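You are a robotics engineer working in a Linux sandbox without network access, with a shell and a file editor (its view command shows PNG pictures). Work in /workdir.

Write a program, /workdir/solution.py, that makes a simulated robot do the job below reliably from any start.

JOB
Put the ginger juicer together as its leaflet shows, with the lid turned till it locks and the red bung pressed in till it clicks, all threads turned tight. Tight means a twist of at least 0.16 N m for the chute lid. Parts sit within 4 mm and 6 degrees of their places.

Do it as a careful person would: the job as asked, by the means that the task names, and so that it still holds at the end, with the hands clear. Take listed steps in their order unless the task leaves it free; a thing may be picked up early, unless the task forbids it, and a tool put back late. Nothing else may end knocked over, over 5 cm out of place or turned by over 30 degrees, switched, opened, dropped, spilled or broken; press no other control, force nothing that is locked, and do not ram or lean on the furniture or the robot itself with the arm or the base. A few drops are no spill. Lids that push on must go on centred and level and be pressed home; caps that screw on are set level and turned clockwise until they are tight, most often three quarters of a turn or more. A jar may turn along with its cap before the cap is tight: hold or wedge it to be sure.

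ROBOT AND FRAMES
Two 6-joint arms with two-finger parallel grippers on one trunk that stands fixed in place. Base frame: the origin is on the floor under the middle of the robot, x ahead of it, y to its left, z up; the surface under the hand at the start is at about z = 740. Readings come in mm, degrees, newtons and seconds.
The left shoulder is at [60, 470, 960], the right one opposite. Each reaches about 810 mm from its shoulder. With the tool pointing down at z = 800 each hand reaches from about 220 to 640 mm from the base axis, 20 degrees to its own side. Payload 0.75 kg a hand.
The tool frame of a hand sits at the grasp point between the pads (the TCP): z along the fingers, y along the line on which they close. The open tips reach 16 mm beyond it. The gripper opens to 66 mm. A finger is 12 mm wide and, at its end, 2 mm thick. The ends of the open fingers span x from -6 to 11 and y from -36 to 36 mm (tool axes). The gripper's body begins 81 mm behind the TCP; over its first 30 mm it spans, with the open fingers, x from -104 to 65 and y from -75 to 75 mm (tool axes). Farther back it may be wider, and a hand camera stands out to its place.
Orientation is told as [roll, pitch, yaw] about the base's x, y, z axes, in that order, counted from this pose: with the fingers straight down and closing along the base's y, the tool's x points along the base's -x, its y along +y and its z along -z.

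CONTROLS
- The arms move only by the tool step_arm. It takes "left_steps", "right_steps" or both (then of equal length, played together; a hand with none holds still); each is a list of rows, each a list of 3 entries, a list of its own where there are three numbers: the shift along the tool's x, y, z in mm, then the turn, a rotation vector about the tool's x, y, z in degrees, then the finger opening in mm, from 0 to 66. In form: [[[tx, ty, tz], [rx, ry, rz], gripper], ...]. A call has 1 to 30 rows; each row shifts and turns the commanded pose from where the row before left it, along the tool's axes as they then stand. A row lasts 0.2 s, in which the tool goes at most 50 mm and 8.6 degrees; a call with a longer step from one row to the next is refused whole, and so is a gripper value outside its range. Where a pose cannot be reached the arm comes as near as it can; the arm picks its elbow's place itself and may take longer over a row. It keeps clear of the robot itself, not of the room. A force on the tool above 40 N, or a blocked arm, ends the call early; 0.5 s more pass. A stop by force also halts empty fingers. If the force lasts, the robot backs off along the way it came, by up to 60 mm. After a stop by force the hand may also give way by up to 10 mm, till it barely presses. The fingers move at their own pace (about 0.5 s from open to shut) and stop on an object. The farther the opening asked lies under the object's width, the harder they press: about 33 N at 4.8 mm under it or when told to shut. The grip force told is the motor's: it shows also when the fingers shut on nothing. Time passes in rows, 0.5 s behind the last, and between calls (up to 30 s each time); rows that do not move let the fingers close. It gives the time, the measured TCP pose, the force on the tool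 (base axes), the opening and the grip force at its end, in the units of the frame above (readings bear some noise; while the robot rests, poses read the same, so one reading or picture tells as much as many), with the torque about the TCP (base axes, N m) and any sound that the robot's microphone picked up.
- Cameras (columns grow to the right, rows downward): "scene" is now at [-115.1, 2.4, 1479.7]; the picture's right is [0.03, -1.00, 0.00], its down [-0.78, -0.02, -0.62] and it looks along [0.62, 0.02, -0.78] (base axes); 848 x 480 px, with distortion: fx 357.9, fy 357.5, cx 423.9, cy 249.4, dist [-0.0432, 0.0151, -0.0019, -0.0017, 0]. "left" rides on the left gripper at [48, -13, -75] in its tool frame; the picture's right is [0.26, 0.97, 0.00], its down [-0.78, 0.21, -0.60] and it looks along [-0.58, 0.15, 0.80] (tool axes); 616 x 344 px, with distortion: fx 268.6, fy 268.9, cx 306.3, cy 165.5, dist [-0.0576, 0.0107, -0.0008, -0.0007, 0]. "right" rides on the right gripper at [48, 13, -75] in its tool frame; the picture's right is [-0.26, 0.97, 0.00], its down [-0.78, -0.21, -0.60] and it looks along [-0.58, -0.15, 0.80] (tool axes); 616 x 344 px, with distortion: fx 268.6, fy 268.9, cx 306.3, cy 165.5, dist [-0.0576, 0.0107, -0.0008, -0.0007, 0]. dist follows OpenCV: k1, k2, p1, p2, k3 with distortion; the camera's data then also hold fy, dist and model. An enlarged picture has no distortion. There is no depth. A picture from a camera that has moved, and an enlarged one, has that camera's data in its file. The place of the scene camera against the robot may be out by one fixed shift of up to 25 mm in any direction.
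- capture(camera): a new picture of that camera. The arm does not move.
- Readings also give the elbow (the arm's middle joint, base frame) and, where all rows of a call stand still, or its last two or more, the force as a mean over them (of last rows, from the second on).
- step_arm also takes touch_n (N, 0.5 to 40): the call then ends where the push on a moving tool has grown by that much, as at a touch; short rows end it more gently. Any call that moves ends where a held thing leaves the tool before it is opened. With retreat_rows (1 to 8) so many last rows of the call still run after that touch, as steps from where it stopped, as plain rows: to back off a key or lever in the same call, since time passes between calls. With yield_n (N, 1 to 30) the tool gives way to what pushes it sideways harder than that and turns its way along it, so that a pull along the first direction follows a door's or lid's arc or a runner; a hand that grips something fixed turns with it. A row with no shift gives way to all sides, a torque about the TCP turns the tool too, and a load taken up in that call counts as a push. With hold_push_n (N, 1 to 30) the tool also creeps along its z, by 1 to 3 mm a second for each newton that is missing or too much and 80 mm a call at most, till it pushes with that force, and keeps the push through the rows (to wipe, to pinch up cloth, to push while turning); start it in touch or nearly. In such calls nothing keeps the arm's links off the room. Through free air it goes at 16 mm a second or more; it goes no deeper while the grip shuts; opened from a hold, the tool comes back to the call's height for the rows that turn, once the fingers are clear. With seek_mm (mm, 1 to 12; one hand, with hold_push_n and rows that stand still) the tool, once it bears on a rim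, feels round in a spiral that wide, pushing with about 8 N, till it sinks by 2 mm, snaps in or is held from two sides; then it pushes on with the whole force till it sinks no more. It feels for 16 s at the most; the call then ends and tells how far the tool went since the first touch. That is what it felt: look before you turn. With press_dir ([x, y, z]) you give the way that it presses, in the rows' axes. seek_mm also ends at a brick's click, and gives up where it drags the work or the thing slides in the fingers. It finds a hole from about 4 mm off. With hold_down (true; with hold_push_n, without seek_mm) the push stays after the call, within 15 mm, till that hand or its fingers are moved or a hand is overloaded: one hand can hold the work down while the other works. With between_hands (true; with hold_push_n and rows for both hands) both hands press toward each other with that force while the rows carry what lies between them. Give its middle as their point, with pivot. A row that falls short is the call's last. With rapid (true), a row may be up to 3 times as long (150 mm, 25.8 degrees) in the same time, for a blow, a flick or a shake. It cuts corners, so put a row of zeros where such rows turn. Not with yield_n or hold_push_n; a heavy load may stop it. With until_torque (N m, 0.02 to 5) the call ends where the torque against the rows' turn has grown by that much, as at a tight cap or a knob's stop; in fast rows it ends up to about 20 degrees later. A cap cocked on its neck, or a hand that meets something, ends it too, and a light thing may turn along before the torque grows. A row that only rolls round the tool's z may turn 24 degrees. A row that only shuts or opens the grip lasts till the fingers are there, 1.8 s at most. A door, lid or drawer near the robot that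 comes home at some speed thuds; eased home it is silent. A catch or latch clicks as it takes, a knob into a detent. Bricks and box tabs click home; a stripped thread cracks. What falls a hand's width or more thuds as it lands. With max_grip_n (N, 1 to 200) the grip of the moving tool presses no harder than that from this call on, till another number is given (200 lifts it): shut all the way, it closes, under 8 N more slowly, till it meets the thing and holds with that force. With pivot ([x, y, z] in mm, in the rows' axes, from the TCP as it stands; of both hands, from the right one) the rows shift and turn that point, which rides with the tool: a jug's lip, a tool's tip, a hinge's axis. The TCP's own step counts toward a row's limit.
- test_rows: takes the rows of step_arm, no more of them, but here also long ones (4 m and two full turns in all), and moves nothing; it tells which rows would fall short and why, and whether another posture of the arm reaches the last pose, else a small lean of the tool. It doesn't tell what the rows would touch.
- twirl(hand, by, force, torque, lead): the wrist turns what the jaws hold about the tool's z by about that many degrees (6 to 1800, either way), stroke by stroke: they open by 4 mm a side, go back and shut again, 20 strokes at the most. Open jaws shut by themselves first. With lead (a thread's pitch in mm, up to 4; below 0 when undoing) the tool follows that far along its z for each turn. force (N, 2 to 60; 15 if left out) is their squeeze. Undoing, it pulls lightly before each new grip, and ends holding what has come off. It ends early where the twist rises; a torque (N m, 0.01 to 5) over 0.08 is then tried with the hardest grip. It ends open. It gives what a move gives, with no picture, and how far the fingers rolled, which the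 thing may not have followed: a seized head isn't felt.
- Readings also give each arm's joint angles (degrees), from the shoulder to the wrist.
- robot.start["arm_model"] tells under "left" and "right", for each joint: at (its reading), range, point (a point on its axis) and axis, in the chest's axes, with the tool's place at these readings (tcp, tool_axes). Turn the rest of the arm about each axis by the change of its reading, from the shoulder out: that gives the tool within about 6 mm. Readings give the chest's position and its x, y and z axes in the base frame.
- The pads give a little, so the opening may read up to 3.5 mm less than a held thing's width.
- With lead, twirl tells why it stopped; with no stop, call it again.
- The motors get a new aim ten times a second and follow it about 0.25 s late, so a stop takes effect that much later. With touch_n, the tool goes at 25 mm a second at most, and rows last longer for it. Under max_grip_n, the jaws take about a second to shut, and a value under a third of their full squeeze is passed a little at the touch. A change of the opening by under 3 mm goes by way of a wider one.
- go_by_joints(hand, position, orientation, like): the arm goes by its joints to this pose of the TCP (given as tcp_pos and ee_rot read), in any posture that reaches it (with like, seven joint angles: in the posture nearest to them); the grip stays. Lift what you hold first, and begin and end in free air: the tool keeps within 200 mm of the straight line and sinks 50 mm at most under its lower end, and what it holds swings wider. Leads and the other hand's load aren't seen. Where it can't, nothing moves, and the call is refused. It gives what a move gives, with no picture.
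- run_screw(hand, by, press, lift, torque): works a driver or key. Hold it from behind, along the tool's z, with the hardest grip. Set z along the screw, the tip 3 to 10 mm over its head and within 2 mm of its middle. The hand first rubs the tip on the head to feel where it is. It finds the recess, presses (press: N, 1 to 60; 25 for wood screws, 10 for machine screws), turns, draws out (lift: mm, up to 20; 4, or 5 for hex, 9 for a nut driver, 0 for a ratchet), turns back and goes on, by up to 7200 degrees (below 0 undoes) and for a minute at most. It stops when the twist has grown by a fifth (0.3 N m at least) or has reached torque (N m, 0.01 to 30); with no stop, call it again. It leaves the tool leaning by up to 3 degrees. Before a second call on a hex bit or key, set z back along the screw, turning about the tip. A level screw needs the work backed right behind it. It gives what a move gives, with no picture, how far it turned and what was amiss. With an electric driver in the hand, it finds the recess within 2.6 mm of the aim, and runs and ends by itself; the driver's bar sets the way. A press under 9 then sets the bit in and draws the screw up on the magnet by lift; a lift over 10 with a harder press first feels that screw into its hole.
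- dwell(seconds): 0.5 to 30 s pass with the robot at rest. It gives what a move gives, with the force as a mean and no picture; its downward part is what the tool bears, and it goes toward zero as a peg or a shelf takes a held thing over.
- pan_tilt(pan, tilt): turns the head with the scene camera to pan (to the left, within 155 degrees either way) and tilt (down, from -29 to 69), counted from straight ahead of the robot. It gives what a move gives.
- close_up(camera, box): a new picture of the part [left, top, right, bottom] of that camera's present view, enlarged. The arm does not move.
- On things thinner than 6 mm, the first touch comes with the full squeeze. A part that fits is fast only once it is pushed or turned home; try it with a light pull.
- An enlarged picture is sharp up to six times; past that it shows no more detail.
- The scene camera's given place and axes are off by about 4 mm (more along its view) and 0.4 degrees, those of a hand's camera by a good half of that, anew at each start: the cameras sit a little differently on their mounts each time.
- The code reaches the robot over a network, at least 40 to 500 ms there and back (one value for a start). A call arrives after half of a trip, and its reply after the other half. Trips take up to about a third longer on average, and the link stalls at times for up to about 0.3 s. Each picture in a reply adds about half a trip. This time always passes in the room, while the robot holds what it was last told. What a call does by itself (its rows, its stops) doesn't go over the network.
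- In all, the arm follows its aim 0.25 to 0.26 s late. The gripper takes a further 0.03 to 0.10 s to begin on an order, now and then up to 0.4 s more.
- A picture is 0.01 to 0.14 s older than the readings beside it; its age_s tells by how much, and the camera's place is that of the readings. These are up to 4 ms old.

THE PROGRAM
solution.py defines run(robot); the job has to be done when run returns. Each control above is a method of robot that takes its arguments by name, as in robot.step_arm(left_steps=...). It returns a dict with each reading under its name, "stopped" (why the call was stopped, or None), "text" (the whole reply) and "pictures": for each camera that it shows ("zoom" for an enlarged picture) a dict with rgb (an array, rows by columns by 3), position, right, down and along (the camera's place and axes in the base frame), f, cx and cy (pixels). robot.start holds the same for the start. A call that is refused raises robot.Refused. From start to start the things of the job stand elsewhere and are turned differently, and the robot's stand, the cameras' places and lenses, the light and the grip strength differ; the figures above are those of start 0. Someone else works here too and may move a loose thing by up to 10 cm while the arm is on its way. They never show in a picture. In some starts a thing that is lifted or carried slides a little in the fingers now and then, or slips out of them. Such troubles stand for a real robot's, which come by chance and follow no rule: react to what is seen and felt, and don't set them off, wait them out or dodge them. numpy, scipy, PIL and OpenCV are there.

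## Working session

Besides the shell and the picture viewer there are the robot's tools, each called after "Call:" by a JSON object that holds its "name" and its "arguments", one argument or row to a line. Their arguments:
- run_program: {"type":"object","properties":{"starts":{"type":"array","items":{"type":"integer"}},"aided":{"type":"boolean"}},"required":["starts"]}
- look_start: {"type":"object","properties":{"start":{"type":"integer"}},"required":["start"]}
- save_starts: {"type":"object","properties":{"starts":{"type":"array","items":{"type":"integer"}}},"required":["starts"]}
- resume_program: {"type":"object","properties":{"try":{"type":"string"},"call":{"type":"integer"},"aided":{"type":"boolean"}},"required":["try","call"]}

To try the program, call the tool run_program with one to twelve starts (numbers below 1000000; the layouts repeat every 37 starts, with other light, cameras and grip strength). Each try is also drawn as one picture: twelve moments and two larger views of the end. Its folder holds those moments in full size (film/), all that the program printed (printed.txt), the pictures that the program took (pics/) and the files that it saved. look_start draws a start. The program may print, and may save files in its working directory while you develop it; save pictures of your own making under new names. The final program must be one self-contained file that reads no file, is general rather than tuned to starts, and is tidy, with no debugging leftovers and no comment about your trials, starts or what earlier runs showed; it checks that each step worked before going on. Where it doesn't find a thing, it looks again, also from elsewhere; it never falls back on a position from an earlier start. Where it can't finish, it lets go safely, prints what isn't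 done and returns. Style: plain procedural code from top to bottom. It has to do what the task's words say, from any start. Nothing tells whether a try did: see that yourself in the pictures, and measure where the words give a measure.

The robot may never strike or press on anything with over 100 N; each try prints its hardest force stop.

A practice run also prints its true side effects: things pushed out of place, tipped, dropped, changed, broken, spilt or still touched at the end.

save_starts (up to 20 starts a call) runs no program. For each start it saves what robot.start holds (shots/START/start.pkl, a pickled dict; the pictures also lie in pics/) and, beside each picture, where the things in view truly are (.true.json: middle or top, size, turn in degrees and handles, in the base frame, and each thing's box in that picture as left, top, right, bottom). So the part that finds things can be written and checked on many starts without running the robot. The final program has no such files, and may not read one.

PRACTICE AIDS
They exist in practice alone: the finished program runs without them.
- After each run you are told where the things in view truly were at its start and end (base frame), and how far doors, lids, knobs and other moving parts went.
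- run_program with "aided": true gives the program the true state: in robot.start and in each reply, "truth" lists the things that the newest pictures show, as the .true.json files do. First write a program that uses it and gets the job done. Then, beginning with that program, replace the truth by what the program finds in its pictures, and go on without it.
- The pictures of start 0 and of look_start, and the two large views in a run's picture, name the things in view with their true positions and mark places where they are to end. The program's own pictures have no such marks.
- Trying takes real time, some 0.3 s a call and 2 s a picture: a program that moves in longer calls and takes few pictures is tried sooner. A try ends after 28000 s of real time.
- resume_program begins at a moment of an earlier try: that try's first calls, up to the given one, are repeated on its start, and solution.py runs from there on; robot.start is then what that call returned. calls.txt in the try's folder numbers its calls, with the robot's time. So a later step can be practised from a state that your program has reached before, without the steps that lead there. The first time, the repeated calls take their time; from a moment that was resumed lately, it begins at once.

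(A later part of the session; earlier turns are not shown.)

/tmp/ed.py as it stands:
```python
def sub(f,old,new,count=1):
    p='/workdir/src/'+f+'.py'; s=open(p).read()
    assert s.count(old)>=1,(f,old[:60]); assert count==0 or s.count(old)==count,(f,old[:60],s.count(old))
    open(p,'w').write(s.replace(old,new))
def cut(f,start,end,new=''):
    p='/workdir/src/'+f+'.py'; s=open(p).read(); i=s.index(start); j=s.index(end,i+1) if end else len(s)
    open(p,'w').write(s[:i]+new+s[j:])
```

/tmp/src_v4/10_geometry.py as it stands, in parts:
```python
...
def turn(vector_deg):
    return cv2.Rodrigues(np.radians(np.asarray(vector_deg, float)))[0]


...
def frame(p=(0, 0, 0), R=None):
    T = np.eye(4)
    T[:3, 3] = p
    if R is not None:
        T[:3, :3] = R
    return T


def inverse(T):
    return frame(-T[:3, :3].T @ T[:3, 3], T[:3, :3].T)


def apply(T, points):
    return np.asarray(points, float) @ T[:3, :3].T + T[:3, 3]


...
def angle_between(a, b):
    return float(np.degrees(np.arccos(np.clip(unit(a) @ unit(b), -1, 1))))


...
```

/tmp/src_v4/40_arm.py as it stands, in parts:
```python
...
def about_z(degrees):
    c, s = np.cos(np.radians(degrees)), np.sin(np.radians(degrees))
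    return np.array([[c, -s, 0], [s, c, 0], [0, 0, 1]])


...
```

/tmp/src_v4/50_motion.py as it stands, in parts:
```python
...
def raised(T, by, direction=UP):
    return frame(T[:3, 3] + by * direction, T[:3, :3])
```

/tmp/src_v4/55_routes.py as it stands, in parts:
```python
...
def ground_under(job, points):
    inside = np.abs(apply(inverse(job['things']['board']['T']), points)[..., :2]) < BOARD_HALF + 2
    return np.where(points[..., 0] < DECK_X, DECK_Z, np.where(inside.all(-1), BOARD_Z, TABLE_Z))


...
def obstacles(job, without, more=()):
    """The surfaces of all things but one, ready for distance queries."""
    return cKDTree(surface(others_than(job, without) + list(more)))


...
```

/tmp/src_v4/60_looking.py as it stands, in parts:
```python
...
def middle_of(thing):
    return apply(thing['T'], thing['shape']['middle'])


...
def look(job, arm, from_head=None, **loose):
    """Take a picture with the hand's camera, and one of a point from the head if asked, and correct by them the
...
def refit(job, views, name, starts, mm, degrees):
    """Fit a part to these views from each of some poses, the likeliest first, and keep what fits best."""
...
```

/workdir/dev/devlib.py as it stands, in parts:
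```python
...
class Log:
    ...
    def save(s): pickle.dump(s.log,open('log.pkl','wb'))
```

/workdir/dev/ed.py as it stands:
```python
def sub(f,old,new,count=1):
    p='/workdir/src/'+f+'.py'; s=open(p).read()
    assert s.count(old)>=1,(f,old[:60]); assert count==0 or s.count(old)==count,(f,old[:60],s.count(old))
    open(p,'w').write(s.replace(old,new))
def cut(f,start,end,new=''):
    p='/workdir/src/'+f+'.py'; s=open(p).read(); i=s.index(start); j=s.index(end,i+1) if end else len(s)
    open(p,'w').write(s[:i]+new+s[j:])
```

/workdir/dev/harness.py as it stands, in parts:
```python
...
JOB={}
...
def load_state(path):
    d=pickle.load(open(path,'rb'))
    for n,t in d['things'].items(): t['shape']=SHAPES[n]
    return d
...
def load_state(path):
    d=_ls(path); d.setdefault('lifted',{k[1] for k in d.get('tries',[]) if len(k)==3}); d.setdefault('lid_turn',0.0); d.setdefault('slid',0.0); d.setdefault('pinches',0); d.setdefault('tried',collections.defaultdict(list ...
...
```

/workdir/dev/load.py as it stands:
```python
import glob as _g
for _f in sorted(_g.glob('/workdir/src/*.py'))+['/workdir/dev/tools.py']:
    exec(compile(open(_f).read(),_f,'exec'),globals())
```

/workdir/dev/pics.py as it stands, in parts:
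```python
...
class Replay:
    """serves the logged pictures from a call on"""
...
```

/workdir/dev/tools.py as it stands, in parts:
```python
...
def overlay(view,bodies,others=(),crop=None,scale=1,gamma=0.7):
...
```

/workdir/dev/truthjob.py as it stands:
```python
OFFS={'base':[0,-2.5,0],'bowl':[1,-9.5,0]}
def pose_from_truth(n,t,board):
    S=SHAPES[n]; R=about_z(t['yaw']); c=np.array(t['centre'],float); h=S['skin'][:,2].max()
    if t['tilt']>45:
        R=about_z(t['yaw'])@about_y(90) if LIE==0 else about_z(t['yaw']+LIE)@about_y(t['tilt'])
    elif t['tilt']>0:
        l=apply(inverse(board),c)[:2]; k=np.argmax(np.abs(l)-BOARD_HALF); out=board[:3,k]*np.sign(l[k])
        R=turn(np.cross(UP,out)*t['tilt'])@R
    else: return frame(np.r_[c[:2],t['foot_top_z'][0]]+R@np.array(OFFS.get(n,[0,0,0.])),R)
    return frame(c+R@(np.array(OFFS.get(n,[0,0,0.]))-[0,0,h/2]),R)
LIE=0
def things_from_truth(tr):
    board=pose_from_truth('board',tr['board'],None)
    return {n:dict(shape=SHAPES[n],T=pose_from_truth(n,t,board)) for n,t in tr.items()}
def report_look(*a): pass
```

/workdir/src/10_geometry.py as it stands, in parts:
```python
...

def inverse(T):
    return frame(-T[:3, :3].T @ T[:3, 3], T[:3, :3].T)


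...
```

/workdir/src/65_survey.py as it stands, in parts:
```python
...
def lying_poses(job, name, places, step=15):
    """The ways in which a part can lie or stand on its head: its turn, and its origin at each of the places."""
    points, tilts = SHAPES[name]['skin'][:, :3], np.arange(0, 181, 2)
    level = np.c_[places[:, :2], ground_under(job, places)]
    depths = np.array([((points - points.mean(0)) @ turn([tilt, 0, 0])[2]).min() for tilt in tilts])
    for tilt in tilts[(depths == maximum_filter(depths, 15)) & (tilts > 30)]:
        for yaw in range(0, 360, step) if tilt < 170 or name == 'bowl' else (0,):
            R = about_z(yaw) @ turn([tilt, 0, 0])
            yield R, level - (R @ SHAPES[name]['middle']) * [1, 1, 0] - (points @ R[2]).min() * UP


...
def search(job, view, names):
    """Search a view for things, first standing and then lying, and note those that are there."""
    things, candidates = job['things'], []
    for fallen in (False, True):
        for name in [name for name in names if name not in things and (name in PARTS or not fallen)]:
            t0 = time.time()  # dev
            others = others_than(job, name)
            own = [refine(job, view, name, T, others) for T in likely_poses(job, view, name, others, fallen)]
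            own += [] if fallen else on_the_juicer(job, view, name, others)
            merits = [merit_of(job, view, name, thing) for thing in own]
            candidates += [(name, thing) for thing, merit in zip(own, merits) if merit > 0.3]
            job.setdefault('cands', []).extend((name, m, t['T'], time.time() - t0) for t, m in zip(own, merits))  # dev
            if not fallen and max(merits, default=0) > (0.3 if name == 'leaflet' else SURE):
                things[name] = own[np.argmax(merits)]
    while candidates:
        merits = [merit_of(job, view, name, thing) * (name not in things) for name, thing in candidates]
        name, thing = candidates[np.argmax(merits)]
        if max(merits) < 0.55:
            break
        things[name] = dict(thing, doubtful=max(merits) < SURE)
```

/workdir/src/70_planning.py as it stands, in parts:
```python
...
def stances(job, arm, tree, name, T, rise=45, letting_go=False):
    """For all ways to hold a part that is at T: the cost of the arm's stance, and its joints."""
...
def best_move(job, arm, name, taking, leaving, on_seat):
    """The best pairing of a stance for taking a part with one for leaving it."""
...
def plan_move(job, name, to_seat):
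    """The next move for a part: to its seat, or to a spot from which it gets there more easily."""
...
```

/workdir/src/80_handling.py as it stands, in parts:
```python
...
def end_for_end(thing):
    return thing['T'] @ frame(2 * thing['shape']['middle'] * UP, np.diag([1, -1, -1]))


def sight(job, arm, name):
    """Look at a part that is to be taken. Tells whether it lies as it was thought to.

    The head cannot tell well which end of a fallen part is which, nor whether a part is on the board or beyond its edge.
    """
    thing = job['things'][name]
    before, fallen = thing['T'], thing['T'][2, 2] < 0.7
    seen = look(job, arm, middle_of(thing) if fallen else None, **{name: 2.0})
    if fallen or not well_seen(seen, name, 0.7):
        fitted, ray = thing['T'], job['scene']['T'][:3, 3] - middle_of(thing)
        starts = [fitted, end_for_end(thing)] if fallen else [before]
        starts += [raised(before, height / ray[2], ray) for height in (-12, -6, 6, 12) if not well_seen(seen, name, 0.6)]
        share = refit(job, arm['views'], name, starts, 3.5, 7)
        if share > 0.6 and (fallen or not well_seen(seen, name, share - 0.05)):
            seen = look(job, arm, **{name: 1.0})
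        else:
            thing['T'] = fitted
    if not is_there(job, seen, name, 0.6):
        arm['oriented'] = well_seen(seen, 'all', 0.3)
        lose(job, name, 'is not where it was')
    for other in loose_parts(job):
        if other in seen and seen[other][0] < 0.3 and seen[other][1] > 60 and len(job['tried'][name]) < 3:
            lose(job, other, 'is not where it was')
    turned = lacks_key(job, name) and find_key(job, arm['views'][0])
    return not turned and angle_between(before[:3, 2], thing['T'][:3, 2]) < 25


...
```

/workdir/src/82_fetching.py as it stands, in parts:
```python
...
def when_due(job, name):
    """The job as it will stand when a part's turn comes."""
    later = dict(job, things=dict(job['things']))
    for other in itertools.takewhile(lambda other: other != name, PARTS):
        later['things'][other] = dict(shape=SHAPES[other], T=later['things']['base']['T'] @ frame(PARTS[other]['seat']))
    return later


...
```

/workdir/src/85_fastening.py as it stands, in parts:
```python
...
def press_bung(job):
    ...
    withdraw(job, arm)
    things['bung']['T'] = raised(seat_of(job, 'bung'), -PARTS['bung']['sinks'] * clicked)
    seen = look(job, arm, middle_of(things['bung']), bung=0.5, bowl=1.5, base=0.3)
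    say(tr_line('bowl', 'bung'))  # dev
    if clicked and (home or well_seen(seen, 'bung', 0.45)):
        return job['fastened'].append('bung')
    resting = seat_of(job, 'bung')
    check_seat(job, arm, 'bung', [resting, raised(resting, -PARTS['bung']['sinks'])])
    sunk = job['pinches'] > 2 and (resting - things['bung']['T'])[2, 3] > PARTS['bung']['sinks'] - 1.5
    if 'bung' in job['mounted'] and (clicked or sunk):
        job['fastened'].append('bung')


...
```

```bash
cd /workdir; cat > /tmp/t1.py <<'EOF'
exec(open('/workdir/dev/harness.py').read())
j=load_state('/workdir/runs/046_start151/state140.pkl')
for n in PARTS:
    print(n, sorted({round(angle_between(R[:,2],UP)) for R,_ in lying_poses(j,n,np.array([[400,0,752.]]))}))
EOF
export OMP_NUM_THREADS=1 OPENBLAS_NUM_THREADS=1; cd /tmp/w; python /tmp/t1.py; cd /workdir; cat dev/pics.py; cat dev/looks.py; grep -E "TROUBLE|PLAN|GIVEN" runs/046_start158/said.txt | cut -c1-150 | head -50; grep -E "TROUBLE|PLAN|GIVEN" runs/046_start156/said.txt | cut -c1-150 | head -20
```

```text
juice cup [90, 180]
pulp cup [90, 180]
sieve [180]
bowl [90, 180]
bung [56, 90, 180]
cage [90, 180]
strainer [90, 180]
auger [100, 180]
lid [124, 180]
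hopper [60, 180]
pusher [82, 180]
def pic_files(run):
    """call number -> picture file"""
    L=pickle.load(open(f'/workdir/runs/{run}/log.pkl','rb'))
    files=sorted(f for f in glob.glob(f'/workdir/runs/{run}/pics/*.png') if not os.path.basename(f).startswith('000_'))
    calls=[(i,c) for i,(n,k,r) in enumerate(L) if i for c in r.get('pictures',{})]
    assert len(files)==len(calls),(len(files),len(calls))
    return L,{i:f for (i,c),f in zip(calls,files)}
def view_at(L,files,i):
    p=dict(next(iter(L[i][2]['pictures'].values()))); p['rgb']=np.asarray(Image.open(files[i]).convert('RGB')); return view_of(p)
def calls_between(run,a,b,what='look'):
    f=f'/workdir/runs/{run}/said.txt'; f=f if os.path.exists(f) else f'/workdir/runs/{run}/printed.txt'
    out=[];on=False
    for l in open(f):
        if a in l: on=True; out.append([])
        elif on and b in l: on=False
        elif on and what in l: out[-1].append(int(l[1:l.index(']')]))
    return out
class Replay:
    """serves the logged pictures from a call on"""
    def __init__(s,run,first): s.L,s.F=pic_files(run); s.i=first; s.log=s.L[:first]
    def _next(s,**k):
        while s.i not in s.F: s.i+=1
        c,p=next(iter(s.L[s.i][2]['pictures'].items())); p=dict(p,rgb=np.asarray(Image.open(s.F[s.i]).convert('RGB'))); s.i+=1; s.log=s.L[:s.i]
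        return dict(pictures={c:p})
    capture=close_up=_next
def survey_view(run,call,state=None):
    """the table view of the survey that ended at this call, with the state saved there"""
    job=load_state(f'/workdir/runs/{run}/state{state or call:03d}.pkl'); r=Replay(run,call); i=call
    while r.L[i-1][0]=='close_up' and abs(np.subtract(*r.L[i-1][1]['box'][2::-2])-848/3)<1: i-=1
    r.i=i; job['robot']=r; v=table_view(job); JOB.update(job); read_materials(job,v); return job,v
import sys,glob,numpy as np
from PIL import Image
d=glob.glob(f'/workdir/runs/{sys.argv[1]}*')[0]
ims=[Image.open(f'{d}/look{int(k):03d}.jpg') for k in sys.argv[2:]]
w,h=ims[0].size; c=2 if len(ims)<=4 else 3; k=1 if c==2 else 2/3
w,h=int(w*k),int(h*k); M=Image.new('RGB',(w*min(c,len(ims)),h*((len(ims)+c-1)//c)))
for i,im in enumerate(ims): M.paste(im.resize((w,h),Image.LANCZOS),(i%c*w,i//c*h))
M.save('/tmp/m.png')
[21] PLAN juice cup right (0, 24, 56.8, -1) tilt -107 cost 10.6 relay [424. -78. 780.] 0.0
[50] PLAN juice cup right (-26.9, 67, 3.0, 1) tilt 44 cost 5.4 relay [392. 107. 752.] 1.0
[76] PLAN juice cup left (0, 58, 56.8, 1) tilt 22 cost 0.2 
[103] PLAN pulp cup right (0, 58, 56.8, 1) tilt 22 cost 0.2 
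[117] TROUBLE INJECTED DROP of pulp cup at [ 430. -145. 1130.] []
[128] PLAN pulp cup right (-26.9, 67, 3.0, 1) tilt 37 cost 2.3 
[153] PLAN sieve left (0, 20.5, 58.2, 1) tilt -30 cost 4.3 
[185] PLAN bowl left (42.7, 54.5, 3.7, 1) tilt 22 cost 0.1 
[210] PLAN bung right (0, 17, 20.8, 1) tilt 0 cost 4.6 relay [393. -61. 752.] 1.0
[232] PLAN bung left (0, 17, 20.8, 1) tilt 12 cost 1.8 
[272] PLAN cage left (37.4, 45, 4.7, 1) tilt 22 cost 1.1 
[284] TROUBLE INJECTED DROP of cage at [ 381.  119. 1008.] []
[311] TROUBLE the cage is nowhere to be seen ['taken']
[337] TROUBLE the cage is nowhere to be seen ['taken']
[363] TROUBLE the cage is nowhere to be seen ['taken']
[389] TROUBLE the cage is nowhere to be seen ['taken']
[415] TROUBLE the cage is nowhere to be seen ['taken']
[441] TROUBLE the cage is nowhere to be seen ['taken']
[450] GIVEN UP cage
[450] PLAN strainer left (32, 50.5, 3.3, 1) tilt 22 cost 1.2 
[475] PLAN auger left (0, 49, 16.0, 1) tilt 30 cost 1.3 
[478] PLAN auger left (0, 49, 16.0, 1) tilt 30 cost 1.3 
[489] TROUBLE INJECTED DROP of auger at [ 468.  103. 1029.] []
[516] PLAN auger left (0, 49, 16.0, 1) tilt 30 cost 1.5 
[520] TROUBLE the auger is not where it was ['4.88 times; it has an f, cx and cy of its own']
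[537] PLAN auger right (0, 49, 16.0, 1) tilt 50 cost 4.5 relay [368.  11. 752.] 1.0
[540] TROUBLE the auger is not where it was ['4.92 times; it has an f, cx and cy of its own']
[567] PLAN auger left (0, 49, 16.0, 1) tilt 50 cost 4.7 relay [308.  35. 752.] 1.0
[571] TROUBLE the auger is not where it was ['4.89 times; it has an f, cx and cy of its own']
[598] PLAN auger left (0, 49, 16.0, 1) tilt 50 cost 5.6 relay [356.  71. 752.] 1.0
[602] TROUBLE the auger is not where it was ['4.90 times; it has an f, cx and cy of its own']
[629] PLAN auger left (0, 49, 16.0, 1) tilt -50 cost 5.9 relay [356.  71. 752.] 1.0
[633] TROUBLE the auger is not where it was ['4.89 times; it has an f, cx and cy of its own']
[649] PLAN auger left (0, 49, 16.0, 1) tilt 57 cost 5.9 relay [356.  71. 752.] 1.0
[655] TROUBLE the auger is not where it was ['4.90 times; it has an f, cx and cy of its own']
[665] GIVEN UP auger
[665] PLAN lid right (0, 40, 48.6, 1) tilt 37 cost 0.4 
[678] TROUBLE INJECTED DROP of lid at [ 533. -248. 1001.] []
[689] PLAN lid right (0, 40, 48.6, 1) tilt 37 cost 0.4 
[743] PLAN hopper right (0, 27, 59.0, 1) tilt 37 cost 0.4 
[757] TROUBLE INJECTED DROP of hopper at [ 478. -302. 1047.] []
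[768] TROUBLE no hand can take the hopper to its place ['2.89 times; it has an f, cx and cy of its own']
[779] PLAN hopper right (0, 27, 59.0, 1) tilt 37 cost 0.4 
[784] TROUBLE the hopper is not where it was ['taken']
[794] TROUBLE no hand can take the hopper to its place ['2.89 times; it has an f, cx and cy of its own']
[805] PLAN hopper right (0, 27, 59.0, 1) tilt 37 cost 0.5 
[810] TROUBLE the hopper is not where it was ['taken']
[823] PLAN hopper right (0, 27, 59.0, 1) tilt 37 cost 0.5 
[859] TROUBLE the hopper has not stayed where it was put ['5.37 times; it has an f, cx and cy of its own']
[869] TROUBLE no hand can take the hopper to its place ['2.89 times; it has an f, cx and cy of its own']
[16] PLAN juice cup left (0, 58, 56.8, 1) tilt 22 cost 0.2 
[29] TROUBLE INJECTED DROP of juice cup at [426.  -0. 936.] []
[38] PLAN juice cup left (0, 58, 56.8, 1) tilt 22 cost 0.2 
[66] PLAN pulp cup right (0, 58, 56.8, 1) tilt 44 cost 0.8 
[79] TROUBLE INJECTED DROP of pulp cup at [ 545. -236.  999.] []
[88] PLAN pulp cup right (0, 58, 56.8, 1) tilt 44 cost 0.7 
[90] TROUBLE the pulp cup is not where it was ['taken']
[98] PLAN pulp cup right (0, 58, 56.8, 1) tilt 44 cost 0.8 
[100] TROUBLE the pulp cup is not where it was ['taken']
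[111] PLAN pulp cup right (0, 24, 56.8, -1) tilt -136 cost 6.0 relay [403. -35. 780.] 0.0
[136] PLAN pulp cup left (0, 58, 56.8, 1) tilt 44 cost 3.4 relay [414.   1. 752.] 1.0
[162] PLAN pulp cup right (0, 58, 56.8, 1) tilt 44 cost 0.7 
[191] PLAN sieve left (0, 20.5, 58.2, 1) tilt 22 cost 0.6 
[195] TROUBLE the sieve is not where it was ['taken']
[203] TROUBLE no hand can take the sieve to its place ['2.91 times; it has an f, cx and cy of its own']
[224] PLAN sieve left (0, 20.5, 58.2, 1) tilt 22 cost 0.6 
[249] PLAN bowl left (42.7, 54.5, 3.7, 1) tilt 30 cost 0.4 
[261] TROUBLE INJECTED DROP of bowl at [ 495.  501. 1008.] []
[270] PLAN bowl left (42.7, 54.5, 3.7, 1) tilt 30 cost 0.5 
[281] TROUBLE a move was stopped: stopped in row 8 (left hand): the held thing left the tool; the commanded pose is now the measured one ['stopped in 
```

```bash
cd /workdir; python - <<'EOF'
from PIL import Image
L=[('046_start149',563),('046_start149',566),('046_start149',571),('046_start149',589),('046_start159',247),('046_start159',258),('046_start159',274),('046_start159',328),('046_start158',519)]
import os
ims=[]
for r,c in L:
    for d in (0,-1,1):
        f=f'runs/{r}/look{c+d:03d}.jpg'
        if os.path.exists(f): ims.append(Image.open(f).resize((616,344))); break
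M=Image.new('RGB',(616*3,344*3))
for i,im in enumerate(ims): M.paste(im,(i%3*616,i//3*344))
M.save('/tmp/m.png')
EOF
cat src/30_fitting.py
```

```text
# ---------------------------------------------------------------- fitting models to pictures

PIXEL_CENTRE = 0.5
DIRECTIONS = 6


def view_of(picture):
    R = np.column_stack([picture['right'], picture['down'], picture['along']]).astype(float)
    u, _, vt = np.linalg.svd(R)
    return dict(T=frame(picture['position'], u @ vt), image=np.asarray(picture['rgb'], np.float32)[..., :3],
                f=np.array([picture['f'], picture.get('fy', picture['f'])]), c=np.array([picture['cx'], picture['cy']]),
                dist=np.array(picture.get('dist', np.zeros(5)), float), screens=[])


def project(view, points):
    """Pixels and depths of points in the room."""
    p = (np.atleast_2d(points) - view['T'][:3, 3]) @ view['T'][:3, :3]
    x, y = np.clip(p[:, :2] / np.maximum(p[:, 2:], 1.0), -2, 2).T
    if view['dist'].any():
        k1, k2, p1, p2, k3 = view['dist']
        r2 = x * x + y * y
        grow = 1 + r2 * (k1 + r2 * (k2 + r2 * k3))
        x, y = x * grow + 2 * p1 * x * y + p2 * (r2 + 2 * x * x), y * grow + p1 * (r2 + 2 * y * y) + 2 * p2 * x * y
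    return np.column_stack([x, y]) * view['f'] + (view['c'] - PIXEL_CENTRE), p[:, 2]


def in_picture(view, pixels, depth, margin=3):
    h, w = view['image'].shape[:2]
    return (depth > 25) & (pixels > margin).all(1) & (pixels[:, 0] < w - 1 - margin) & (pixels[:, 1] < h - 1 - margin)


def unhidden(view, points, bodies):
    free = np.ones(len(points), bool)
    for body in bodies:
        back = inverse(body['T'])
        free[free] = ~hides(body['shape'], apply(back, points[free]), apply(back, view['T'][:3, 3]))
    return free


def opaque(body):
    """A body as it screens itself: little shows through a clear wall where the light glares on it."""
    return dict(body, shape=dict(body['shape'], solids=[dict(solid, colour='grey') for solid in body['shape']['solids']]))


def edges_in(view, body, others=(), most=5000):
    """The visible edge points of a body: places in the room, pixels, and normals in the picture."""
    T = body['T']
    rows = outline_of(body['shape'], apply(inverse(T), view['T'][:3, 3]))
    rows = rows[::1 + len(rows) // most]
    points = apply(T, rows[:, :3])
    pixels, depth = project(view, points)
    keep = in_picture(view, pixels, depth)
    lifted = apply(T, rows[keep, :3] + 0.25 * rows[keep, 6:9])
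    keep[keep] = unhidden(view, lifted, [opaque(body)] + [b for b in others if b is not body] + view['screens'])
    points, pixels = points[keep], pixels[keep]
    along = unit(project(view, points + 0.1 * rows[keep, 3:6] @ T[:3, :3].T)[0] - pixels)
    return points, pixels, np.c_[-along[:, 1], along[:, 0]]


def edge_profiles(view, pixels, normals, span):
    """How strongly the picture changes across each edge point, from -span to span pixels along its normal."""
    steps = np.arange(-span - 1, span + 2, dtype=np.float32)
    line = pixels[:, None] + steps[None, :, None] * normals[:, None]
    side = np.c_[normals[:, 1], -normals[:, 0]][:, None]
    colour = sum(cv2.remap(view['image'], (line + k * side).astype(np.float32), None, cv2.INTER_LINEAR,
                           borderMode=cv2.BORDER_REPLICATE) for k in (-2, -1, 0, 1, 2)) / 5
    level = (colour[:, 2:] + colour[:, :-2]).mean(2) / 2
    return np.linalg.norm(colour[:, 2:] - colour[:, :-2], axis=2) / np.sqrt(0.4 + level / 200)


def edge_peaks(profiles, span, count=6):
    """The best few edges on each profile: offsets in pixels and strengths from 0 to 1."""
    left, mid, right = profiles[:, :-2], profiles[:, 1:-1], profiles[:, 2:]
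    power = np.maximum(mid - 4.0, 0)
    strength = np.where((mid > left) & (mid >= right), power / (power + 14.0), 0)
    offset = np.arange(-span + 1, span) + 0.5 * (left - right) / np.minimum(left - 2 * mid + right, -1e-6)
    best = np.argsort(-strength, axis=1)[:, :count]
    strength = np.take_along_axis(strength, best, 1)
    return np.where(strength > 0, np.take_along_axis(offset, best, 1), 1e3), strength


def freedom(members, pivot, mm, degrees, axes=None):
    """Bodies and views that may be off together, by about so many mm along and degrees about three axes."""
    axes = np.eye(3) if axes is None else axes
    root = np.zeros((6, 6))
    root[:3, :3], root[3:, 3:] = axes * np.broadcast_to(mm, 3), axes * np.broadcast_to(degrees, 3)
    return dict(members=list(members), pivot=np.array(pivot, float), root=root)


def gather(views, bodies, others, freedoms, spread, widest):
    """Edge evidence for all bodies in all views, and how each edge point moves with the unknowns."""
    found = []
    for view in views:
        for body in bodies:
            signs = [any(m is body for m in f['members']) - any(m is view for m in f['members']) for f in freedoms]
            if not any(signs):
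                continue
            points, pixels, normals = edges_in(view, body, list(bodies) + list(others))
            if len(points) < 4:
                continue
            pull = np.column_stack([((project(view, points + 0.1 * e)[0] - pixels) * normals).sum(1) * 10 for e in np.eye(3)])
            J = np.hstack([s * np.c_[pull, np.radians(np.cross(points - f['pivot'], pull))] @ f['root']
                           for s, f in zip(signs, freedoms)])
            span = int(np.clip(2.5 * np.linalg.norm(J @ spread, axis=1).max() + 4, 5, widest))
            offset, strength = edge_peaks(edge_profiles(view, pixels, normals, span), span)
            found.append((J, offset, strength))
    return [np.concatenate(column) for column in zip(*found)] if found else None


def climb(J, offset, strength, start, steps, widths, trust):
    """Slide many guesses onto the edges at once; gives them, their scores and the information of the first."""
    J32, offset, strength = J.astype(np.float32), offset.astype(np.float32), strength.astype(np.float32)
    for width in widths:
        width = np.float32(width) * np.ones((len(J), 1), np.float32) if np.isscalar(width) else width[:, None].astype(np.float32)
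        miss = offset - (steps.astype(np.float32) @ J32.T)[:, :, None]
        weight = strength * np.exp(np.maximum(-0.5 * (miss / width) ** 2, -30))
        total = weight.sum(2)
        share = trust / (total + 0.15) / width[:, 0] ** 2
        information = (J32.T * (share * total)[:, None]) @ J32 + np.eye(J.shape[1])
        force = (share * (weight * miss).sum(2)) @ J - (start + steps)
        steps = steps + np.linalg.solve(information, force[:, :, None])[:, :, 0]
    score = trust * np.log(total / 0.15 + 1).sum(1) - 0.5 * ((start + steps) ** 2).sum(1)
    return steps, score, information


def fit(views, bodies, freedoms, others=(), guesses=24, rounds=3):
    """Move the members of the freedoms till the bodies' edges lie on the pictures' edges.

    Gives, for each body, the share of its visible edge points that found an edge and their number;
    each freedom is left with its shift and with the uncertainty that remains. A keyed body keeps its turn about its axis.
    """
    size = 6 * len(freedoms)
    members = {id(m): (m, m['T'].copy()) for f in freedoms for m in f['members']}
    state, spread = np.zeros(size), np.eye(size)
    random = np.random.default_rng(0)
    for k in range(rounds):
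        evidence = gather(views, bodies, others, freedoms, spread, 45)
        if evidence is None:
            break
        J, offset, strength = evidence
        thin = slice(None, None, 1 + len(J) // 450 if k < rounds - 1 else 1)
        J, offset, strength = J[thin], offset[thin], strength[thin]
        sway = np.linalg.norm(J @ spread, axis=1)
        count = guesses if k == 0 else guesses // 3 if k < rounds - 1 else 1
        steps = random.normal(size=(max(count, 1), size)) @ spread.T
        steps[0] = 0
        widths = [np.maximum(sway * s, 1.0) for s in (0.5, 0.5, 0.35, 0.25, 0.18, 0.12, 0.08)] + [1.0, 1.0, 0.8, 0.8]
        steps, score, information = climb(J, offset, strength, state, steps, widths, min(0.6, 120 / len(J)))
        state = state + steps[score.argmax()]
        remaining = np.linalg.inv(information[score.argmax()])
        spread = np.linalg.cholesky(9 * remaining / (k + 1) + np.eye(size) * 0.04 / (k + 1) ** 3)
        for m, T in members.values():
            m['T'] = T
        for i, f in reversed(list(enumerate(freedoms))):
            own = slice(6 * i, 6 * i + 6)
            f['shift'], f['doubt'] = f['root'] @ state[own], f['root'] @ remaining[own, own] @ f['root'].T
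            for m in f['members']:
                moved = twist(f['shift'], f['pivot']) @ m['T']
                m['T'] = frame(moved[:3, 3], swing(m['T'][:3, 2], moved[:3, 2]) @ m['T'][:3, :3]) if m.get('keyed') else moved
    for f in freedoms:
        f.setdefault('shift', np.zeros(6))
        f.setdefault('doubt', f['root'] @ f['root'].T)
    return support(views, bodies, others)


def direction_of(normals):
    return np.round(np.arctan2(normals[:, 1], normals[:, 0]) / np.pi * DIRECTIONS).astype(int) % DIRECTIONS


def balanced(kinds):
    """Weights that add up to one and give a rare kind more say than its numbers would."""
    weights = np.bincount(kinds)[kinds] ** -0.6
    return weights / max(weights.sum(), 1e-9)


def support(views, bodies, others=()):
    """For each body: the share of its visible edge points that lie on an edge of the picture, and their number."""
    shares = []
    for body in bodies:
        met, kinds = [np.zeros(0, bool)], [np.zeros(0, int)]
        for v, view in enumerate(views):
            _, pixels, normals = edges_in(view, body, list(bodies) + list(others))
            if len(pixels):
                offset, strength = edge_peaks(edge_profiles(view, pixels, normals, 5), 5)
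                met.append(((np.abs(offset) < 1.1) & (strength > 0.15)).any(1))
                kinds.append(direction_of(normals) + DIRECTIONS * v)
        met = np.concatenate(met)
        shares.append((float(met @ balanced(np.concatenate(kinds))), len(met)))
    return shares
```

View /tmp/m.png

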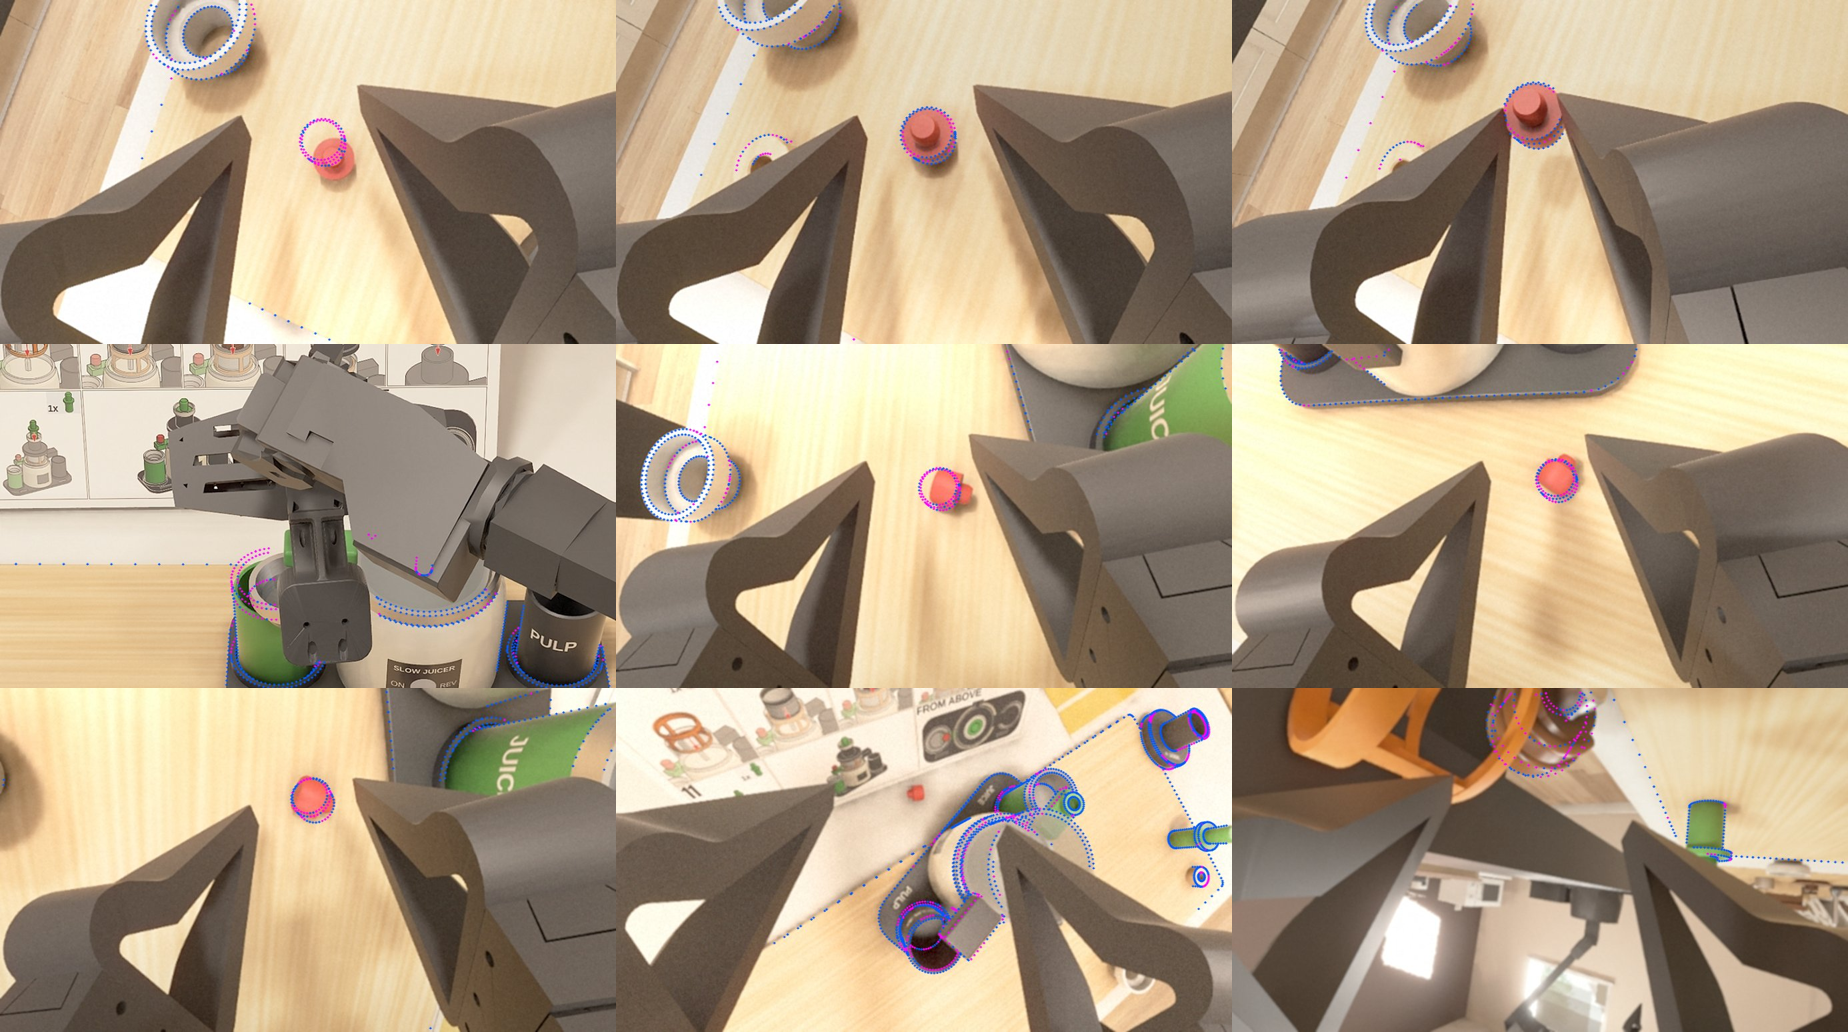

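```bash
cd /workdir; cp -r src /tmp/src_v5; cat > /tmp/t1.py <<'EOF'
exec(open('/workdir/dev/harness.py').read())
for run,call in (('046_start151',140),('046_start153',120)):
    j=load_state(f'/workdir/runs/{run}/state{call:03d}.pkl')
    T=j['things']['sieve']['T']; tree=obstacles(j,'sieve'); name='sieve'
    pts=SHAPES[name]['skin'][:,:3]
    for arm in j['arms'].values():
        taking=stances(j,arm,tree,name,T)
        for tilt in (60,70,80,90):
            best=[]
            for yaw in range(0,360,30):
                R=about_z(yaw)@turn([tilt,0,0]); S=frame([400,100*np.sign(SHOULDER[arm['hand']][1]),752-(pts@R[2]).min()],R)
                m=best_move(j,arm,name,taking,stances(j,arm,tree,name,S),False); best.append((round(m['cost'],1),yaw,m['grip']))
            print(run,arm['hand'],tilt,sorted(best)[:2])
EOF
export OMP_NUM_THREADS=1 OPENBLAS_NUM_THREADS=1; cd /tmp/w; python /tmp/t1.py; cd /workdir; tail -30 runs/046_start156/printed.txt | cut -c1-200 | head -8; ls runs/046_start156 | grep -v -E "look|state|survey"
```

```text
046_start151 left 60 [(np.float64(inf), 0, (0, 20.5, 58.2, 1)), (np.float64(inf), 30, (0, 20.5, 58.2, 1))]
046_start151 left 70 [(np.float64(5.9), 120, (0, 6, 47.0, -1)), (np.float64(6.2), 90, (0, 6, 47.0, -1))]
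046_start151 left 80 [(np.float64(2.7), 120, (0, 6, 47.0, -1)), (np.float64(3.0), 90, (0, 6, 47.0, -1))]
046_start151 left 90 [(np.float64(1.2), 120, (0, 6, 47.0, -1)), (np.float64(1.7), 90, (0, 6, 47.0, -1))]
046_start151 right 60 [(np.float64(inf), 0, (0, 20.5, 58.2, 1)), (np.float64(inf), 30, (0, 20.5, 58.2, 1))]
046_start151 right 70 [(np.float64(4.5), 60, (0, 6, 47.0, -1)), (np.float64(4.7), 90, (0, 6, 47.0, -1))]
046_start151 right 80 [(np.float64(1.8), 210, (0, 6, 47.0, -1)), (np.float64(1.8), 240, (0, 6, 47.0, -1))]
046_start151 right 90 [(np.float64(0.7), 30, (0, 6, 47.0, -1)), (np.float64(0.7), 240, (0, 6, 47.0, -1))]
046_start153 left 60 [(np.float64(inf), 0, (0, 20.5, 58.2, 1)), (np.float64(inf), 30, (0, 20.5, 58.2, 1))]
046_start153 left 70 [(np.float64(12.0), 90, (0, 6, 47.0, -1)), (np.float64(14.4), 60, (0, 6, 47.0, -1))]
046_start153 left 80 [(np.float64(3.6), 90, (0, 6, 47.0, -1)), (np.float64(3.8), 330, (0, 6, 47.0, -1))]
046_start153 left 90 [(np.float64(1.7), 330, (0, 6, 47.0, -1)), (np.float64(1.9), 300, (0, 6, 47.0, -1))]
046_start153 right 60 [(np.float64(inf), 0, (0, 20.5, 58.2, 1)), (np.float64(inf), 30, (0, 20.5, 58.2, 1))]
046_start153 right 70 [(np.float64(inf), 0, (0, 20.5, 58.2, 1)), (np.float64(inf), 30, (0, 20.5, 58.2, 1))]
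046_start153 right 80 [(np.float64(inf), 0, (0, 20.5, 58.2, 1)), (np.float64(inf), 30, (0, 20.5, 58.2, 1))]
046_start153 right 90 [(np.float64(inf), 0, (0, 20.5, 58.2, 1)), (np.float64(inf), 30, (0, 20.5, 58.2, 1))]
Stepping back: INJECTED DROP of juice cup at [426.  -0. 936.]
Stepping back: INJECTED DROP of pulp cup at [ 545. -236.  999.]
Stepping back: the pulp cup is not where it was
Stepping back: the pulp cup is not where it was
Stepping back: the sieve is not where it was
Stepping back: no hand can take the sieve to its place
Stepping back: INJECTED DROP of bowl at [ 495.  501. 1008.]
Stepping back: a move was stopped: stopped in row 8 (left hand): the held thing left the tool; the commanded pose is now the measured one
calls.txt
film
film.png
log.pkl
pics
printed.txt
said.txt
solution.py
```

```bash
cd /workdir; python - <<'EOF'
exec(open('/workdir/dev/ed.py').read())
sub('10_geometry','''def inverse(T):
    return frame(-T[:3, :3].T @ T[:3, 3], T[:3, :3].T)
''','''def inverse(T):
    return np.linalg.inv(T)
''')
sub('65_survey','''    """The ways in which a part can lie or stand on its head: its turn, and its origin at each of the places."""''',
'''    """The ways in which a part can lie or stand on its head: its turn, and its origin at each of the places.

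    A shallow part can also be leaned on its edge, to tip back by itself.
    """''')
sub('65_survey','''    for tilt in tilts[(depths == maximum_filter(depths, 15)) & (tilts > 30)]:''',
'''    for tilt in tilts[(depths == maximum_filter(depths, 15)) & (tilts > 30) | (tilts == 78) & (name in ('sieve', 'hopper'))]:''')
EOF
cat > /tmp/t1.py <<'EOF'
exec(open('/workdir/dev/harness.py').read())
import time
j0=load_state('/workdir/runs/046_start151/state140.pkl')
names=sys.argv[1].split(',')
for name in names:
    j=when_due(j0,name); j['mounted']=list(itertools.takewhile(lambda o:o!=name,PARTS))
    if name!='sieve' and 'sieve' not in j['mounted']: j['things'].pop('sieve')
    for k,(R,o) in enumerate(lying_poses(j,name,np.array([[390,-40,752.]]),120)):
        j['things'][name]=dict(shape=SHAPES[name],T=frame(o[0],R)); t=time.time()
        m=plan_move(j,name,True)
        print(name,round(angle_between(R[:,2],UP)),'cost',round(m['cost'],1),m['grip'],None if m['spot'] is None else round(angle_between(m['spot'][:3,2],UP)),round(time.time()-t),flush=True)
EOF
export OMP_NUM_THREADS=1 OPENBLAS_NUM_THREADS=1; cd /tmp/w; (python /tmp/t1.py sieve,hopper,lid,cage > /tmp/o1.txt 2>&1 &  python /tmp/t1.py bung,auger,pusher,strainer > /tmp/o2.txt 2>&1; wait); cat /tmp/o1.txt /tmp/o2.txt; python -c "
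import numpy as np,timeit
T=np.eye(4)
def frame(p=(0, 0, 0), R=None):
    T = np.eye(4)
    T[:3, 3] = p
    if R is not None:
        T[:3, :3] = R
    return T
print(timeit.timeit(lambda:np.linalg.inv(T),number=100000),timeit.timeit(lambda:frame(-T[:3, :3].T @ T[:3, 3], T[:3, :3].T),number=100000))"
```

```text
sieve 78 cost 1.0 (0, 20.5, 58.2, 1) None 2
sieve 78 cost 3.0 (0, 20.5, 58.2, 1) None 2
sieve 78 cost 0.7 (0, 20.5, 58.2, 1) None 3
sieve 180 cost 4.9 (0, 6, 47.0, -1) 78 16
hopper 60 cost 2.9 (0, 27, 59.0, 1) None 2
hopper 60 cost 1.1 (0, 27, 59.0, 1) None 2
hopper 60 cost 0.5 (0, 27, 59.0, 1) None 2
hopper 78 cost 2.9 (0, 27, 59.0, 1) None 2
hopper 78 cost 1.9 (0, 27, 59.0, 1) None 2
hopper 78 cost 0.6 (0, 27, 59.0, 1) None 2
hopper 180 cost 6.7 (0, 7, 37.6, -1) 78 33
lid 124 cost 5.4 (0, 40, 48.6, 1) None 7
lid 124 cost 7.4 (-47.3, 5, 3.6, -1) 124 14
lid 124 cost 4.3 (0, 40, 48.6, 1) None 2
lid 180 cost 7.3 (-47.3, 5, 3.6, -1) 124 15
cage 90 cost 4.0 (37.4, 45, 4.7, 1) 0 3
cage 90 cost 6.2 (37.4, 4, 4.7, -1) 90 8
cage 90 cost 2.0 (-37.4, 45, 4.7, 1) None 1
cage 180 cost 6.2 (37.4, 4, 4.7, -1) 90 11
bung 56 cost 0.6 (0, 17, 20.8, 1) None 2
bung 56 cost 0.8 (0, 17, 20.8, 1) None 2
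bung 56 cost 0.8 (0, 17, 20.8, 1) None 2
bung 90 cost 2.3 (0, 17, 20.8, 1) None 1
bung 90 cost 5.6 (0, 17, 20.8, 1) 56 9
bung 90 cost 2.0 (0, 17, 20.8, 1) None 2
bung 180 cost 7.0 (0, 13, 20.8, -1) 90 14
auger 100 cost 5.1 (0, 49, 16.0, 1) 0 5
auger 100 cost 7.4 (0, 12, 46.0, -1) 100 12
auger 100 cost 4.5 (0, 49, 16.0, 1) 0 3
auger 180 cost 7.1 (0, 12, 46.0, -1) 100 13
pusher 82 cost 3.4 (0, 65, 24.0, 1) 0 3
pusher 82 cost 2.6 (0, 65, 24.0, 1) None 1
pusher 82 cost 0.8 (0, 65, 24.0, 1) None 1
pusher 180 cost 4.8 (0, 24, 28.4, -1) 82 11
strainer 90 cost 4.2 (-32, 50.5, 3.3, 1) 0 3
strainer 90 cost 6.1 (-30, 4.5, 4.5, -1) 90 13
strainer 90 cost 2.3 (-32, 50.5, 3.3, 1) None 1
strainer 180 cost 6.6 (-30, 4.5, 4.5, -1) 90 12
0.36302786400483456 0.39201008699455997
```

```bash
cd /workdir; python - <<'EOF'
exec(open('/workdir/dev/ed.py').read())
sub('80_handling','''def sight(job, arm, name):
    """Look at a part that is to be taken. Tells whether it lies as it was thought to.

    The head cannot tell well which end of a fallen part is which, nor whether a part is on the board or beyond its edge.
    """
    thing = job['things'][name]
    before, fallen = thing['T'], thing['T'][2, 2] < 0.7
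''','''def resting_poses(job, name):
    """All ways in which a part may rest on the line along which the head sees it."""
    middle = middle_of(job['things'][name])
    ray, upright = middle - job['scene']['T'][:3, 3], (np.eye(3), [np.r_[middle[:2], ground_under(job, middle)]])
    poses = [frame(origins[0], R) for R, origins in [upright, *lying_poses(job, name, middle[None], 24)]]
    return [raised(T, (apply(T, SHAPES[name]['middle']) - middle)[2] / ray[2], ray * [1, 1, 0]) for T in poses]


def sight(job, arm, name):
    """Look at a part that is to be taken. Tells whether it lies as it was thought to.

    The head cannot tell well how a dropped part lies, nor whether a part is on the board or beyond its edge.
    """
    thing = job['things'][name]
    guesses = resting_poses(job, name) if thing.pop('dropped', False) else []
    before, fallen = thing['T'], thing['T'][2, 2] < 0.7 or bool(guesses)
''')
sub('80_handling','''        starts = [fitted, end_for_end(thing)] if fallen else [before]
''','''        starts = [fitted, end_for_end(thing)] + guesses if fallen else [before]
''')
sub('65_survey','''                things[name] = own[np.argmax(merits)]
''','''                things[name] = dict(own[np.argmax(merits)], dropped=name in job['lifted'])
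''')
sub('65_survey','''dict(thing, doubtful=max(merits) < SURE)''','''dict(thing, dropped=name in job['lifted'], doubtful=max(merits) < SURE)''')
sub('85_fastening','''sunk = job['pinches'] > 2 and (resting''','''sunk = home and job['pinches'] > 2 and (resting''')
EOF
cat > /tmp/t1.py <<'EOF'
exec(open('/workdir/dev/harness.py').read()); exec(open('/workdir/dev/pics.py').read())
import time
def say(*a):
    if a[0]=='refit': print('  refit',sorted(a[2],key=lambda e:-e[0])[:4])
for run,state,call,name in (('046_start149',561,563,'bung'),('046_start159',244,247,'bung'),('046_start159',255,258,'bung'),('046_start156',88,90,'pulp cup'),('046_start158',779,784,'hopper'),('046_start158',805,810,'hopper')):
    fs=[int(f[-7:-4]) for f in glob.glob(f'/workdir/runs/{run}/state*.pkl')]; state=max(f for f in fs if f<=state)
    job=load_state(f'/workdir/runs/{run}/state{state:03d}.pkl'); r=Replay(run,state); JOB.update(job); job=JOB; job['robot']=r
    while r.L[r.i][0]!='capture' or r.i<call-2: r.i+=1
    arm=job['arms'][r.L[r.i][1]['camera']]
    rep=[x for n,k,x in r.L[:r.i] if arm['hand']+'_width' in x][-1]; arm['width']=rep[arm['hand']+'_width']
    tr={KEY[t['name']]:t for _,k,x in r.L[r.i-12:r.i+1] for t in x.get('truth',[]) if t['name'] in KEY}.get(name)
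    print(run,call,name,'was',job['things'][name]['T'][:3,3].round(),round(angle_between(job['things'][name]['T'][:3,2],UP)),'true',tr and (tr['centre'],tr['tilt']))
    g=resting_poses(job,name); t=time.time()
    seen=look(job,arm,None,**{name:2.0}); th=job['things'][name]
    refit(job,arm['views'],name,[th['T'],end_for_end(th)]+g,3.5,7); print('  ',len(g),round(time.time()-t,1))
EOF
export OMP_NUM_THREADS=1 OPENBLAS_NUM_THREADS=1; cd /tmp/w; python /tmp/t1.py
```

```text
Traceback (most recent call last):
  File "/tmp/t1.py", line 7, in <module>
    job=load_state(f'/workdir/runs/{run}/state{state:03d}.pkl'); r=Replay(run,state); JOB.update(job); job=JOB; job['robot']=r
  File "<string>", line 65, in load_state
  File "<string>", line 41, in load_state
KeyError: 'junk sieve'
```

```bash
cd /workdir; sed -i "s/t\['shape'\]=SHAPES\[n\]/t['shape']=SHAPES[n.replace('junk ','')]/" dev/harness.py; export OMP_NUM_THREADS=1 OPENBLAS_NUM_THREADS=1; cd /tmp/w; python /tmp/t1.py
```

```text
046_start149 563 bung was [ 411. -351.  758.] 0 true ([432.0, -358.0, 763.0], 180)
  refit [(-3, 0.47, array([ 409.6, -350.8,  752.8]), 4.4), (-5, 0.44, array([ 409.2, -349.8,  757.4]), 8.8), (-5, 0.45, array([ 425.3, -348.9,  752. ]), 59.0), (-6, 0.42, array([ 416.5, -366. ,  752.4]), 41.5)]
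   32 1.4
046_start159 247 bung was [484. -55. 758.] 0 true ([509.0, -47.0, 763.0], 90)
  refit [(30, 0.76, array([504.9, -59.3, 759.4]), 88.2), (30, 0.77, array([505. , -59.2, 759.5]), 88.5), (17, 0.68, array([504.6, -59.7, 760.8]), 76.5), (17, 0.67, array([504.6, -59.2, 759. ]), 74.9)]
   32 1.5
046_start159 258 bung was [484. -55. 758.] 0 true ([509.0, -47.0, 763.0], 90)
  refit [(30, 0.81, array([506. , -59. , 762.5]), 91.7), (29, 0.8, array([506. , -59. , 762.4]), 91.7), (16, 0.67, array([490.6, -67.6, 756.2]), 56.2), (16, 0.68, array([497.6, -47. , 761.5]), 77.8)]
   32 1.3
046_start156 90 pulp cup was [ 474. -387.  740.] 0 true ([464.0, -386.0, 776.0], 180)
  refit [(45, 0.83, array([ 473.5, -387.1,  813.9]), 179.8), (43, 0.81, array([ 473.4, -387.1,  813.8]), 179.8), (-4, 0.48, array([ 473.3, -387.1,  740.3]), 0.7), (-5, 0.48, array([ 473.3, -387.1,  740.3]), 0.7)]
   17 0.7
046_start158 784 hopper was [ 430. -226.  785.] 179 true ([413.0, -229.0, 768.0], 180)
  refit [(-26, 0.35, array([ 431.2, -205.5,  774.3]), 85.1), (-28, 0.32, array([ 408.6, -214.8,  767.5]), 62.9), (-28, 0.35, array([ 444.5, -220.4,  773.5]), 89.5), (-30, 0.27, array([ 410. , -210.9,  773.5]), 78.5)]
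   32 1.8
046_start158 810 hopper was [ 430. -226.  785.] 179 true ([413.0, -229.0, 768.0], 180)
  refit [(-39, 0.17, array([ 441.6, -235.2,  778.3]), 76.9), (-43, 0.26, array([ 418.2, -219.7,  781.8]), 75.6), (-57, 0.18, array([ 440. , -227.6,  776.9]), 65.2), (-57, 0.05, array([ 428.7, -220.4,  779.5]), 74.3)]
   32 1.9
```

```bash
cd /workdir; cat > /tmp/t2.py <<'EOF'
exec(open('/workdir/dev/harness.py').read()); exec(open('/workdir/dev/pics.py').read())
def say(*a):
    if a[0]=='refit': print('  refit',sorted(a[2],key=lambda e:-e[0])[:4])
run,state,call,name='046_start149',561,563,'bung'
job=load_state(f'/workdir/runs/{run}/state{state:03d}.pkl'); r=Replay(run,state); JOB.update(job); job=JOB; job['robot']=r
print([(i,r.L[i][0]) for i in range(559,567)])
while r.L[r.i][0]!='capture' or r.i<call-2: r.i+=1
arm=job['arms'][r.L[r.i][1]['camera']]
rep=[x for n,k,x in r.L[:r.i] if arm['hand']+'_width' in x][-1]; arm['width']=rep[arm['hand']+'_width']
g=resting_poses(job,name); print(g[-1].round(1), job['scene']['T'][:3,3])
seen=look(job,arm,None,**{name:2.0}); th=job['things'][name]; print(seen)
ims=[]
for T in (g[-1],frame([419.6,-357,774.2],g[-1][:3,:3])):
    th['T']=T; ims.append(overlay(arm['views'][0],[th],scale=1.5))
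    refit(job,arm['views'],name,[T],3.5,7); ims.append(overlay(arm['views'][0],[th],scale=1.5))
Image.fromarray(np.hstack([i[100:350,350:650] for i in ims])).resize((1800,375)).save('/tmp/m.png')
EOF
export OMP_NUM_THREADS=1 OPENBLAS_NUM_THREADS=1; cd /tmp/w; python /tmp/t2.py
```

```text
[(559, 'close_up'), (560, 'close_up'), (561, 'close_up'), (562, 'step_arm'), (563, 'capture'), (564, 'capture'), (565, 'step_arm'), (566, 'capture')]
[[   1.     0.     0.   415.4]
 [   0.    -1.    -0.  -354.2]
 [   0.     0.    -1.   774.2]
 [   0.     0.     0.     1. ]] [-113.2    -0.   1484.58]
{'board': (0.22977106751385482, 10), 'base': (0.0, 0), 'lid': (0.0, 0), 'hopper': (0.3164188539521867, 163), 'holder': (0.0, 0), 'bung': (0.4389811022629169, 95), 'all': (np.float64(0.35663130068776905), 268)}
  refit [(-33, 0.22, array([ 413.9, -355.1,  771.9]), 166.1)]
  refit [(-19, 0.36, array([ 414.9, -355.2,  774.7]), 174.6)]
```

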